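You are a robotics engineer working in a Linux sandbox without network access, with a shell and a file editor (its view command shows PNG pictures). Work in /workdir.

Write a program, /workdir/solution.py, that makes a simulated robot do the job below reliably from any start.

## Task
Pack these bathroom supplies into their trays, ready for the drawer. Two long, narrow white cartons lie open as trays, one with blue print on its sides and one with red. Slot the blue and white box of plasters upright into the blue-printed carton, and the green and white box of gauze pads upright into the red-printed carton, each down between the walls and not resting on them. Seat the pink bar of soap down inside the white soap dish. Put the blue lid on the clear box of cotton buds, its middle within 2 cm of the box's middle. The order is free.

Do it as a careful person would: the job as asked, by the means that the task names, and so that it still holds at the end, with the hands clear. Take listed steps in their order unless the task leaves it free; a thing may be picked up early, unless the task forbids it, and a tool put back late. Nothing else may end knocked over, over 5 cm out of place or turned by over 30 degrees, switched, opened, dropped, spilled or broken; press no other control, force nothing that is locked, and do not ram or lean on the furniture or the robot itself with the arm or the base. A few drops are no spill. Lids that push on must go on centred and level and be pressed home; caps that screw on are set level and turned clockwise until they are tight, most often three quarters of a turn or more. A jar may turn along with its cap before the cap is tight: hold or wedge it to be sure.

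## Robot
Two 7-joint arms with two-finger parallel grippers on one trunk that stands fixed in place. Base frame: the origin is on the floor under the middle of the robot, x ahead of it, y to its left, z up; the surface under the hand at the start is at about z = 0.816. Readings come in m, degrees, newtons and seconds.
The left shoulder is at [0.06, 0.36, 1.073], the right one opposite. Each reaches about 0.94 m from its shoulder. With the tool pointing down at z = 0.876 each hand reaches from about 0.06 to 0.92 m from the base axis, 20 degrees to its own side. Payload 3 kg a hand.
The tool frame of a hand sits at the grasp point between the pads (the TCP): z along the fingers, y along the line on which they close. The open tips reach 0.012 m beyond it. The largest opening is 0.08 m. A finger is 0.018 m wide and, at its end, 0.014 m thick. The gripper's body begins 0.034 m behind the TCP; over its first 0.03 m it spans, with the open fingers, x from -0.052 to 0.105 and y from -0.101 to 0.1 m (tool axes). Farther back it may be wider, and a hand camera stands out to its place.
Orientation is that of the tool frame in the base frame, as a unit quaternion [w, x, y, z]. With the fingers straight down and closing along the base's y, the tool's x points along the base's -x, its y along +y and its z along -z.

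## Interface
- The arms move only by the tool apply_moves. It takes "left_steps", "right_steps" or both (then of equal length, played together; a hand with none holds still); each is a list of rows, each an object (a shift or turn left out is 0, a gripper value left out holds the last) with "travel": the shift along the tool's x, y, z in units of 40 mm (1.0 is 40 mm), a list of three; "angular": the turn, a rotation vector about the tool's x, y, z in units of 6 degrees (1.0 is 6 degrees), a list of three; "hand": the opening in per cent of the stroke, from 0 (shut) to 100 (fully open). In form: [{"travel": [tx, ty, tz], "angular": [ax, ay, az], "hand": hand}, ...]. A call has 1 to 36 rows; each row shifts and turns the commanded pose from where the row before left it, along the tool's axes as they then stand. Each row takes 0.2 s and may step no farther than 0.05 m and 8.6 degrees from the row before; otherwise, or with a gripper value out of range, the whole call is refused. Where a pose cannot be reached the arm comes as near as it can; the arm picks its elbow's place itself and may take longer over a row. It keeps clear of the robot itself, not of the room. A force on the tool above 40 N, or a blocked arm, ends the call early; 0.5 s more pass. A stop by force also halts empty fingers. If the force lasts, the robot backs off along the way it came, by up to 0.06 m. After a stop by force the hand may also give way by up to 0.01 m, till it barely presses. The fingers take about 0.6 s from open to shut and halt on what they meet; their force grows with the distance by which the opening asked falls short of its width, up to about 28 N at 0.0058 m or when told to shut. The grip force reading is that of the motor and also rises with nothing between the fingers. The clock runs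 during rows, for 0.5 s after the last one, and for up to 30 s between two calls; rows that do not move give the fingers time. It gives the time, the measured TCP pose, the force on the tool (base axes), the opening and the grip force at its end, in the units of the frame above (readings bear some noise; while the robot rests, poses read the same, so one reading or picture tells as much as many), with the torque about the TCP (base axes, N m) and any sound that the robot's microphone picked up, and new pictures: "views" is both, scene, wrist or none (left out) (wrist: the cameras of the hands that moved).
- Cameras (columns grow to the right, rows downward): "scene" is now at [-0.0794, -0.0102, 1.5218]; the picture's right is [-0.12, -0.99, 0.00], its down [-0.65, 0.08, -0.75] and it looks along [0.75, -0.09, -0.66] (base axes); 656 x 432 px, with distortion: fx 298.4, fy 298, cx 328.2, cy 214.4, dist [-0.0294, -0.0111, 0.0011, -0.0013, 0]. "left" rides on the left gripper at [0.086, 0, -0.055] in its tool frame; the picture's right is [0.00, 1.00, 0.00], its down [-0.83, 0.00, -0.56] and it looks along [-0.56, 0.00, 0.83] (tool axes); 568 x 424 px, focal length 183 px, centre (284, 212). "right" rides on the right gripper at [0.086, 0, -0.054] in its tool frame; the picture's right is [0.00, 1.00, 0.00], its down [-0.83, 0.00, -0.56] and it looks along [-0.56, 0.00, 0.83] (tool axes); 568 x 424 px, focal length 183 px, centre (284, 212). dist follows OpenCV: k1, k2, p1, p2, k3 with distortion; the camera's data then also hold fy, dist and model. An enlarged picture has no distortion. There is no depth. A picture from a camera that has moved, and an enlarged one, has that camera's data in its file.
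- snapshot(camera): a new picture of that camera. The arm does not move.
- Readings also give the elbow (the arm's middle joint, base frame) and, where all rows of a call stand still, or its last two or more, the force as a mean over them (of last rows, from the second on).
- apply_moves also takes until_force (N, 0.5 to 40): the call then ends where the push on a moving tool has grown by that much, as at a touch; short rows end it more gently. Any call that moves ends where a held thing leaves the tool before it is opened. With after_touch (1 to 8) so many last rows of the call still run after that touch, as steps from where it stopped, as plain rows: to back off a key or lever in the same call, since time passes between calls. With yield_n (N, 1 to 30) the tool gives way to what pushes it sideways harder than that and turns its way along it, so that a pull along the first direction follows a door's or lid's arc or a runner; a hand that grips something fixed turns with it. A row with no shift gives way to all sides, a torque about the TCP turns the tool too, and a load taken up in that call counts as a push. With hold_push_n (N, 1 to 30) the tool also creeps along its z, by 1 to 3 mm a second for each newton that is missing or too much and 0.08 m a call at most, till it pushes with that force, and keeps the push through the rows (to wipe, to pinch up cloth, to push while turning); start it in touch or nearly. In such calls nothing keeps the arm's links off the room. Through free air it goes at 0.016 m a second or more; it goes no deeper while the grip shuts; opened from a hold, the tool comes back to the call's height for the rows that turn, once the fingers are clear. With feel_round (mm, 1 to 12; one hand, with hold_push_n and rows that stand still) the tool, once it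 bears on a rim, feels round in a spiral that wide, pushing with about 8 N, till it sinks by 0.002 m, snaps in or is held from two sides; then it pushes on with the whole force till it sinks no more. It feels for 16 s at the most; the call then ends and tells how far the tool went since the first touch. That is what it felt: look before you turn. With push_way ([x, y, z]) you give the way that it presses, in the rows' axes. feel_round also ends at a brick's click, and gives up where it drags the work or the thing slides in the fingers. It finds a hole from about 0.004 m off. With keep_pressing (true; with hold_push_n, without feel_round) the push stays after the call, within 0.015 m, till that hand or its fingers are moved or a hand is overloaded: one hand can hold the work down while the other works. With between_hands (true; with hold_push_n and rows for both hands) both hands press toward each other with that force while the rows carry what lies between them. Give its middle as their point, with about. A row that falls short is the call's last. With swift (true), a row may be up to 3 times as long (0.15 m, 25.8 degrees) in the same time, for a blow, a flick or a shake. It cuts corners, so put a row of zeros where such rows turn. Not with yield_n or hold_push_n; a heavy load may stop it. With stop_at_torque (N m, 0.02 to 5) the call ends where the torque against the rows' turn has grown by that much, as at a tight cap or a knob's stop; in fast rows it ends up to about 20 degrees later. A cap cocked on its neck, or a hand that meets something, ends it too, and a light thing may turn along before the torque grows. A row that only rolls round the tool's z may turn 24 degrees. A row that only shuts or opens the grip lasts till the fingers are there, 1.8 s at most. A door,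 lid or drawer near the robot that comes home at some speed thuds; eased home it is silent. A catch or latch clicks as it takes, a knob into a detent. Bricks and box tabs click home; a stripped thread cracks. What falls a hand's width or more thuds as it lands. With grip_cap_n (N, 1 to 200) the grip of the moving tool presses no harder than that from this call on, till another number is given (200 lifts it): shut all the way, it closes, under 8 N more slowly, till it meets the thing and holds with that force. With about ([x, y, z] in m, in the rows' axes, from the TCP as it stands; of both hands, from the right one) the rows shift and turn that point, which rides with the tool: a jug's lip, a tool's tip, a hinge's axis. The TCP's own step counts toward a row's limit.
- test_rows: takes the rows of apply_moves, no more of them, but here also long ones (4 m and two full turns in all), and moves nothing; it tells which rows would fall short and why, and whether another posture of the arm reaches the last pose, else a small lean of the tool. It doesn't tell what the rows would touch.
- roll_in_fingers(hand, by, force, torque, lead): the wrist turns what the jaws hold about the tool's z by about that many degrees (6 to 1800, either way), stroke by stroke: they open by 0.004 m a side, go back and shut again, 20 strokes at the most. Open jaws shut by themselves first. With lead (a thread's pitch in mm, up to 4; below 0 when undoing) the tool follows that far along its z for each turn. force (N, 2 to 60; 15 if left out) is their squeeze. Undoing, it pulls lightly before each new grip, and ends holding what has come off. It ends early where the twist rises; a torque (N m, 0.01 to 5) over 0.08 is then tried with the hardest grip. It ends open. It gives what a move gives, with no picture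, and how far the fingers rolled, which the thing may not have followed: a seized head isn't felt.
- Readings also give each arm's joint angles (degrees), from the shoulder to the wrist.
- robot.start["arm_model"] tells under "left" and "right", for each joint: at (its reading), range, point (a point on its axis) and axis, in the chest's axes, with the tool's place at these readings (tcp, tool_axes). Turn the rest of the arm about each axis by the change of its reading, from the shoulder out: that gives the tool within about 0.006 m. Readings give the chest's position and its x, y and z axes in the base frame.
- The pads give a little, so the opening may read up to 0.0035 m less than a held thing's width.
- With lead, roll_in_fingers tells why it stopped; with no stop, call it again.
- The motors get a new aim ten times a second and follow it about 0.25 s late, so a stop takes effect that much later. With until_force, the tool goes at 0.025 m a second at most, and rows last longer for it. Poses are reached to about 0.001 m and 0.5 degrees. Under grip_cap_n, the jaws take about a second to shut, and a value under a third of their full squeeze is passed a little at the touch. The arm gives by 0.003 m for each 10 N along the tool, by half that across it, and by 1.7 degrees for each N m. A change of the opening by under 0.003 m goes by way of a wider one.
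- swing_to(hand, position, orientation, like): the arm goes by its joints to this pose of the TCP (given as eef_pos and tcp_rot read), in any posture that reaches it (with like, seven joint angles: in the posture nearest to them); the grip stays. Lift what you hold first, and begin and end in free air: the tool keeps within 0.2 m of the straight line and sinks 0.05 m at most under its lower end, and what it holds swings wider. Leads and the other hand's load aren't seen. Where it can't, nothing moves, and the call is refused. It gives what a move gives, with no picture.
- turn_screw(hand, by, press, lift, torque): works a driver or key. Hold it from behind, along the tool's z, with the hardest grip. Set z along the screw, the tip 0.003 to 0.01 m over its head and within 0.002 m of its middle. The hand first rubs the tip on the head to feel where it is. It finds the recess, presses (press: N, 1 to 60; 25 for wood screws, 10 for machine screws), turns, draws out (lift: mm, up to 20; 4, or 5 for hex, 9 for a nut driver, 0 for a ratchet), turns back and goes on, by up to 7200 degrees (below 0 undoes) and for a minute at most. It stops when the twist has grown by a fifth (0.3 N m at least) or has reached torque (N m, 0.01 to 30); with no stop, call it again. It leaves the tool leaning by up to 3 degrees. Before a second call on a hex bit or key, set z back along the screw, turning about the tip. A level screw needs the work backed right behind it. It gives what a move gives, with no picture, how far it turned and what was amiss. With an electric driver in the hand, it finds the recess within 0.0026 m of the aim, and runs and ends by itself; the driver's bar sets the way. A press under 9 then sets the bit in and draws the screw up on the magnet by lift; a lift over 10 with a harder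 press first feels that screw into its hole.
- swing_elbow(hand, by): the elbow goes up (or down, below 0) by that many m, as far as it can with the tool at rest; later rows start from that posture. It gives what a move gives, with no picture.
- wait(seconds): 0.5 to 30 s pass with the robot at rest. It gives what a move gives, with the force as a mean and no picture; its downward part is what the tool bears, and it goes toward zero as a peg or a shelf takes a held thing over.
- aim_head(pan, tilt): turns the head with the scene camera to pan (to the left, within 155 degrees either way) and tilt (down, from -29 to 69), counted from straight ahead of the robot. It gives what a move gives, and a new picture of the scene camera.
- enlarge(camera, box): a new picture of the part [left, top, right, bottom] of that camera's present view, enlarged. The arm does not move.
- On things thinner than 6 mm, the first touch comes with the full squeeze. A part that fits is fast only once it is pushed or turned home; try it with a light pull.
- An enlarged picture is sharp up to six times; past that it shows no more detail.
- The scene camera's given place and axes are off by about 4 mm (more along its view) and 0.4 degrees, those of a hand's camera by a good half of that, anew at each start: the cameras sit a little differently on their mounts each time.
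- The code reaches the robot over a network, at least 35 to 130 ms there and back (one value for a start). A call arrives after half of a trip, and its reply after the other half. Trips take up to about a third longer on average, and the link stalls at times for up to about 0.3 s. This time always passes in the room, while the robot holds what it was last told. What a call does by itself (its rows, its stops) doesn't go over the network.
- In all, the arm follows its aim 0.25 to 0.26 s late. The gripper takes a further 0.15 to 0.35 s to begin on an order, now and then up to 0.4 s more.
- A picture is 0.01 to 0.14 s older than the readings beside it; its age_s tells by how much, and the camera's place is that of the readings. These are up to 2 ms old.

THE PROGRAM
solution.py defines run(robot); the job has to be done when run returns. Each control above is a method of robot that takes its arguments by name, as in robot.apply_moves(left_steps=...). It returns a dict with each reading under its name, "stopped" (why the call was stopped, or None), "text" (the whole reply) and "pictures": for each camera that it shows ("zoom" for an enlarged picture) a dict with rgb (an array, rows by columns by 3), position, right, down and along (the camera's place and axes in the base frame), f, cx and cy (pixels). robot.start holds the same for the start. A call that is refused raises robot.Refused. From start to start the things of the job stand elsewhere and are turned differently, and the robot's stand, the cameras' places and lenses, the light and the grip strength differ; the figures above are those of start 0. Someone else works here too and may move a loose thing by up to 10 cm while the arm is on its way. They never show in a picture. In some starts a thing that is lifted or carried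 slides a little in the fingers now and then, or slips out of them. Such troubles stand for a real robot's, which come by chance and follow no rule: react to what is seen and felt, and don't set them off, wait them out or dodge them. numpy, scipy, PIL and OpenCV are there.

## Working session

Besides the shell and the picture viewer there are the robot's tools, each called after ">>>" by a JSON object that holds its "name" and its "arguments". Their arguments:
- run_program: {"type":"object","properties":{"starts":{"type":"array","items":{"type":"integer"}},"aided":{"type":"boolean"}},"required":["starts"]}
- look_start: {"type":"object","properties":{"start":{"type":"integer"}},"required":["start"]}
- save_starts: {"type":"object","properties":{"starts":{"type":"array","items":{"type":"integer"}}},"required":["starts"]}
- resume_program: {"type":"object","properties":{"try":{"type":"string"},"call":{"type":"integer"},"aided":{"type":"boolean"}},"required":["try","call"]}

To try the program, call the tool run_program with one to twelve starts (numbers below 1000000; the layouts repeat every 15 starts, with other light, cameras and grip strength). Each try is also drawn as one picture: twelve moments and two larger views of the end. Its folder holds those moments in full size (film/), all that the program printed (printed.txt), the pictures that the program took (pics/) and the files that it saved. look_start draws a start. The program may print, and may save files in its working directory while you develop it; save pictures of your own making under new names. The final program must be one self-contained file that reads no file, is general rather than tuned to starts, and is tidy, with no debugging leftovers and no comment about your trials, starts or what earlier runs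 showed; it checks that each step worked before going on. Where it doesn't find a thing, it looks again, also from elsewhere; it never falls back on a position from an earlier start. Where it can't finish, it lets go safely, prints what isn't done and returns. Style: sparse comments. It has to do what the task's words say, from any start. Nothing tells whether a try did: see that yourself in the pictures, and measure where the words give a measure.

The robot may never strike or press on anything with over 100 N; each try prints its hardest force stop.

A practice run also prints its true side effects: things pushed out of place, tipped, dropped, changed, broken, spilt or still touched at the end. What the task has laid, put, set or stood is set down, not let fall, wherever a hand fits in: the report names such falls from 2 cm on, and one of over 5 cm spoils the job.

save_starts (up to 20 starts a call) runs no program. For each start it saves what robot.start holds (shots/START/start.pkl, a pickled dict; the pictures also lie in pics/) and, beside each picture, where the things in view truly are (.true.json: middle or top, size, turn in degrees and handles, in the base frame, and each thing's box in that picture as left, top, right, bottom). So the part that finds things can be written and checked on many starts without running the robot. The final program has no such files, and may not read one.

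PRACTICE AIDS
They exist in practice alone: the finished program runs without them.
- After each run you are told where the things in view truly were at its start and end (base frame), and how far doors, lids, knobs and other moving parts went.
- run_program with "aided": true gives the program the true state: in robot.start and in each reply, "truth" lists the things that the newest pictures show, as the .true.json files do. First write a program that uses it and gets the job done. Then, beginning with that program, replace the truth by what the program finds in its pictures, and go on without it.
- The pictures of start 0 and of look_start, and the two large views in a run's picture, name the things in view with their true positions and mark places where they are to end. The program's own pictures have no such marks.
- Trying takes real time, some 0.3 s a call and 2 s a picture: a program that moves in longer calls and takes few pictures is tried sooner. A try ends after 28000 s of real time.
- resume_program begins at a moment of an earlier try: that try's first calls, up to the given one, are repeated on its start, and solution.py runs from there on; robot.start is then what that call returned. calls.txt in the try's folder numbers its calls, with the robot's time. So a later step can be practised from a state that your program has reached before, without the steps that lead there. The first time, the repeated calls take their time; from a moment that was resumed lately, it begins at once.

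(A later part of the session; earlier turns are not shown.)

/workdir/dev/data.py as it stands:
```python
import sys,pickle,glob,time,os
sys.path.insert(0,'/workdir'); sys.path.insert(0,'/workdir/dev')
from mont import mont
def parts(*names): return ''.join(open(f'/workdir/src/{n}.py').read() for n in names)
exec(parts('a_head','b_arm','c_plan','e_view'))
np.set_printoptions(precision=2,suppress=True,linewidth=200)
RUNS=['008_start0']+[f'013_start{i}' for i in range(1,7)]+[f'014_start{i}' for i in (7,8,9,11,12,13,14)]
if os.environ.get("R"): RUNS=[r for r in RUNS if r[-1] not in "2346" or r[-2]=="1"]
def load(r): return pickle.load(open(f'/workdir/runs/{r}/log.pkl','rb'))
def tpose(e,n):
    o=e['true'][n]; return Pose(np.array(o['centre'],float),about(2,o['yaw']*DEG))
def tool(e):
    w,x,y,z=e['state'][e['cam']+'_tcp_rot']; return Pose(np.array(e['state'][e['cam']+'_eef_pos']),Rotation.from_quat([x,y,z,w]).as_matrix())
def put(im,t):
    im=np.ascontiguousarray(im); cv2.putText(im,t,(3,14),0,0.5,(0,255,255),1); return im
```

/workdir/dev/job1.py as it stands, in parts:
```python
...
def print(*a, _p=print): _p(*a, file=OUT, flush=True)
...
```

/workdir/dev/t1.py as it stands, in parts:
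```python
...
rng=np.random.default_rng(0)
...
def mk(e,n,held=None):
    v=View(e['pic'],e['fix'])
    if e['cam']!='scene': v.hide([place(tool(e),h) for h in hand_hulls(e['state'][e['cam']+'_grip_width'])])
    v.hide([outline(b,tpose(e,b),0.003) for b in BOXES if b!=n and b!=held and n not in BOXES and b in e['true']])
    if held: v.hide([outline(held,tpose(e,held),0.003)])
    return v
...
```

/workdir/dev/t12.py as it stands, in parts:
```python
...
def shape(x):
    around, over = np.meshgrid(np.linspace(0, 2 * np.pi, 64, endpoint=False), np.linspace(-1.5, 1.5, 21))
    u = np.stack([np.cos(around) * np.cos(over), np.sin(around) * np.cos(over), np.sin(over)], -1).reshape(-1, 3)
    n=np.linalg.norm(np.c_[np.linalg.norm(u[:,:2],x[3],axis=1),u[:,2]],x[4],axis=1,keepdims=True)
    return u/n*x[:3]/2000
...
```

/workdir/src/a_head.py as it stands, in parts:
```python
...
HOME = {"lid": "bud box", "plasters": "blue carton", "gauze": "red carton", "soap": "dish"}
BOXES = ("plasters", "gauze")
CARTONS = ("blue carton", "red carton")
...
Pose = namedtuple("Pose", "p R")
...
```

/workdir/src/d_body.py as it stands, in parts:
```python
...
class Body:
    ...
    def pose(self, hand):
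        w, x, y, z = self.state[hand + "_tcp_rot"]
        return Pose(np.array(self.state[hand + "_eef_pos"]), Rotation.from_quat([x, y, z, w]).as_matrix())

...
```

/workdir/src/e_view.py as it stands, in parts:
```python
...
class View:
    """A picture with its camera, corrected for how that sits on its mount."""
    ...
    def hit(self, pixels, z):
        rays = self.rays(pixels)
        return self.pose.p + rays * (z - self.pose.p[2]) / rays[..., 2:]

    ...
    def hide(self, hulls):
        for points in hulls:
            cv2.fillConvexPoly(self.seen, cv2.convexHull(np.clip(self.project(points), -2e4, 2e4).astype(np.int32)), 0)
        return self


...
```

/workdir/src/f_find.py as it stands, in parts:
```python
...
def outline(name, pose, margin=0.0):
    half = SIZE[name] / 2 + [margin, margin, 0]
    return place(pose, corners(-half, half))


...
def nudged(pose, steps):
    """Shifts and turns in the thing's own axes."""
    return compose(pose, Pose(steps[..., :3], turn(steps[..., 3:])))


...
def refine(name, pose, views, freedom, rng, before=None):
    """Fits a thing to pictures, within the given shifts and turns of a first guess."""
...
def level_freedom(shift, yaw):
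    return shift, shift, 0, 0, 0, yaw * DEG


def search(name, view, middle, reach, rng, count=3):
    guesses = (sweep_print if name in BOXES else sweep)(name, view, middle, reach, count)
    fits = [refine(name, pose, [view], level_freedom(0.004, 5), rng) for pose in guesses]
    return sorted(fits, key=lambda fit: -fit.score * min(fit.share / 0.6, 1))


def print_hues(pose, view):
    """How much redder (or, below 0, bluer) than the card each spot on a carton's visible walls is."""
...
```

```bash
cd /workdir && cat > dev/t13.py <<'E'
exec(open('/workdir/dev/t1.py').read().split("if __name__")[0])
R={}
for r in RUNS:
    L=load(r)
    for e in L:
        kind,_,n=e['tag'].partition(' ')
        if kind=='drop':
            t=tpose(e,n); v=mk(e,n,{h:k for k,h in HOME.items()}[n])
            R.setdefault((n,'true'),[]).append(refine(n,nudged(t,np.r_[rng.normal(0,.001,2),0,0,0,0]),[v],level_freedom(0.002,1.5),rng).score)
            for k in range(6):
                a=rng.uniform(0,6.3); d=rng.uniform(0.015,0.08)
                f=refine(n,nudged(t,np.r_[d*np.cos(a),d*np.sin(a),0,0,0,rng.normal(0,0.2)]),[v],level_freedom(0.002,1.5),rng)
                if f.share>0.1: R.setdefault((n,'moved'),[]).append(f.score)
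        if e['tag']=='final lid':
            t=tpose(e,'bud box'); v=mk(e,'bud box'); f=refine('bud box',nudged(t,np.array([.002,.002,0,0,0,0])),[v],level_freedom(0.003,3),rng); R.setdefault(('under lid',''),[]).append(f.score)
        if e['tag']=='above lid':
            t=tpose(e,'lid'); v=mk(e,'bud box'); f=refine('bud box',Pose(t.p+[0,0,.007],t.R),[v],level_freedom(0.003,3),rng); R.setdefault(('under lid','none'),[]).append(f.score)
        if e['tag'] in('final soap','final gauze','final plasters'):
            h=HOME[n]; t=tpose(e,h); v=mk(e,h,n); f=search(h,v,t.p,0.03,rng)[0]; R.setdefault((h,'filled'),[]).append(f.score); R.setdefault((h,'filled share'),[]).append(f.share); R.setdefault((h,'filled err'),[]).append(np.linalg.norm(f.pose.p-t.p)*1e3)
for k,a in sorted(R.items()): print(k,np.percentile(a,[0,10,50,90,100]))
E
python3 dev/t13.py & cat > dev/t14.py <<'E'
exec(open('/workdir/dev/t1.py').read().split("if __name__")[0])
for r in RUNS:
    L=load(r); ref=L[25]; out=[]
    for e in L[1:6]:
        v=View(e['pic']); v.hide([outline(b,tpose(ref,b),0.004) for b in BOXES])
        for f in search('red carton',v,v.hit(np.array(v.seen.shape[::-1])/2,0.835),0.22,rng,4):
            if f.share>0.5 and f.score>0.45:
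                d={n:np.linalg.norm(f.pose.p-tpose(ref,n).p) for n in CARTONS}; n=min(d,key=d.get); h=np.percentile(print_hues(f.pose,v),[0.5,99.5])
                out.append((f.score,f"{n[0].upper() if d[n]<0.02 else n[0] if d[n]<0.06 else '?'}{f.score:.2f}({h[0]:.2f},{h[1]:.2f})"))
    print(r[-2:],' '.join(o[1] for o in sorted(out)[::-1] if o[1][0] in 'BR?'))
E
python3 dev/t14.py; wait
```

```text
t0 B0.84(-0.46,0.02) R0.81(-0.01,0.58) B0.70(-0.46,0.02) R0.70(-0.01,0.58) R0.67(-0.01,0.51) B0.63(-0.14,0.03) ?0.55(-0.01,0.02) ?0.48(0.00,0.00) ?0.47(-0.01,0.01) ?0.45(-0.01,0.02)
t1 R0.85(-0.01,0.67) B0.84(-0.57,0.01) R0.79(-0.01,0.58) R0.69(-0.02,0.57) R0.68(-0.01,0.63) B0.67(-0.57,0.01) B0.65(-0.60,0.03) R0.64(-0.01,0.57)
t2 B0.84(-0.55,0.01) R0.83(-0.01,0.59) B0.81(-0.54,0.01) R0.79(-0.01,0.49) B0.75(-0.54,0.01) R0.69(-0.01,0.58) R0.67(-0.01,0.50)
t3 B0.83(-0.34,0.02) R0.77(-0.01,0.50) B0.68(-0.34,0.02) R0.68(-0.01,0.49) B0.68(-0.35,0.02) R0.65(-0.01,0.46) ?0.46(-0.01,0.01)
t4 B0.84(-0.32,0.01) R0.80(-0.01,0.53) B0.72(-0.35,0.01) R0.70(-0.01,0.54) B0.70(-0.32,0.01) R0.66(-0.01,0.51) ?0.55(-0.01,0.02) ?0.48(-0.01,0.03) ?0.48(-0.01,0.01) ?0.47(-0.01,0.01)
t5 B0.84(-0.36,0.02) R0.82(-0.01,0.56) B0.72(-0.37,0.02) R0.71(-0.01,0.56) B0.70(-0.37,0.02) R0.66(-0.01,0.55) R0.65(-0.01,0.56) R0.58(-0.01,0.70) ?0.45(-0.01,0.01)
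t6 B0.85(-0.39,0.01) R0.82(-0.01,0.59) B0.72(-0.41,0.01) R0.69(-0.01,0.51) ?0.52(-0.01,0.02) ?0.49(-0.01,0.01) ?0.46(-0.11,0.36) ?0.45(-0.01,0.01)
t7 B0.86(-0.34,0.02) R0.79(-0.01,0.47) B0.69(-0.33,0.02) R0.68(-0.01,0.47) B0.68(-0.34,0.03) R0.65(-0.01,0.46) ?0.54(-0.01,0.01) ?0.46(-0.01,0.01) ?0.46(-0.02,0.22)
t8 B0.84(-0.64,0.01) R0.81(-0.01,0.48) R0.70(-0.02,0.49) B0.70(-0.65,0.01) R0.64(-0.02,0.49) B0.60(-0.62,0.03) ?0.55(-0.01,0.02) ?0.51(-0.01,0.01) ?0.47(-0.19,0.31) ?0.46(-0.48,0.02)
t9 R0.82(-0.01,0.49) B0.81(-0.29,0.01) R0.73(-0.01,0.49) B0.71(-0.24,0.01) B0.70(-0.31,0.01) ?0.70(-0.01,0.01) R0.67(-0.01,0.42) ?0.49(-0.01,0.01) ?0.49(-0.01,0.05) ?0.46(-0.12,0.35)
11 B0.83(-0.44,0.02) R0.77(-0.01,0.51) B0.67(-0.44,0.02) R0.67(-0.01,0.51) B0.67(-0.43,0.02) R0.62(-0.01,0.51) R0.56(-0.01,0.66)
12 B0.85(-0.38,0.01) B0.83(-0.38,0.02) R0.82(-0.02,0.61) B0.81(-0.39,0.02) R0.79(-0.02,0.56) R0.75(-0.02,0.47) B0.75(-0.37,0.01) B0.70(-0.37,0.02) R0.70(-0.02,0.59) R0.69(-0.02,0.55)
13 B0.85(-0.40,0.03) B0.83(-0.38,0.03) R0.83(-0.02,0.41) B0.82(-0.41,0.02) R0.81(-0.02,0.45) R0.76(-0.02,0.36) B0.71(-0.37,0.05) B0.71(-0.37,0.04)
14 R0.86(-0.01,0.65) B0.84(-0.46,0.01) R0.83(-0.01,0.52) B0.71(-0.48,0.02) R0.71(-0.01,0.51) R0.69(-0.01,0.61) B0.67(-0.48,0.02) ?0.48(-0.01,0.01)
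('blue carton', 'filled') [0.76 0.78 0.85 0.87 0.87]
('blue carton', 'filled err') [0.14 0.18 0.68 1.33 1.56]
('blue carton', 'filled share') [0.53 0.54 0.54 0.55 0.55]
('blue carton', 'moved') [-0.05 -0.02  0.06  0.18  0.69]
('blue carton', 'true') [0.47 0.51 0.72 0.92 0.93]
('bud box', 'moved') [-0.14  0.01  0.19  0.4   0.52]
('bud box', 'true') [0.64 0.66 0.83 0.88 0.94]
('dish', 'filled') [0.92 0.92 0.93 0.94 0.96]
('dish', 'filled err') [0.42 0.62 1.46 2.38 2.99]
('dish', 'filled share') [0.64 0.68 0.73 0.79 0.81]
('dish', 'moved') [-0.03  0.03  0.07  0.12  0.37]
('dish', 'true') [0.71 0.77 0.82 0.91 0.94]
('red carton', 'filled') [0.61 0.64 0.65 0.7  0.75]
('red carton', 'filled err') [0.7  0.88 1.5  2.19 2.57]
('red carton', 'filled share') [0.54 0.54 0.54 0.55 0.55]
('red carton', 'moved') [-0.07 -0.04  0.05  0.17  0.46]
('red carton', 'true') [0.56 0.59 0.64 0.89 0.91]
('under lid', '') [0.33 0.35 0.41 0.53 0.94]
('under lid', 'none') [0.15 0.16 0.22 0.24 0.25]
```

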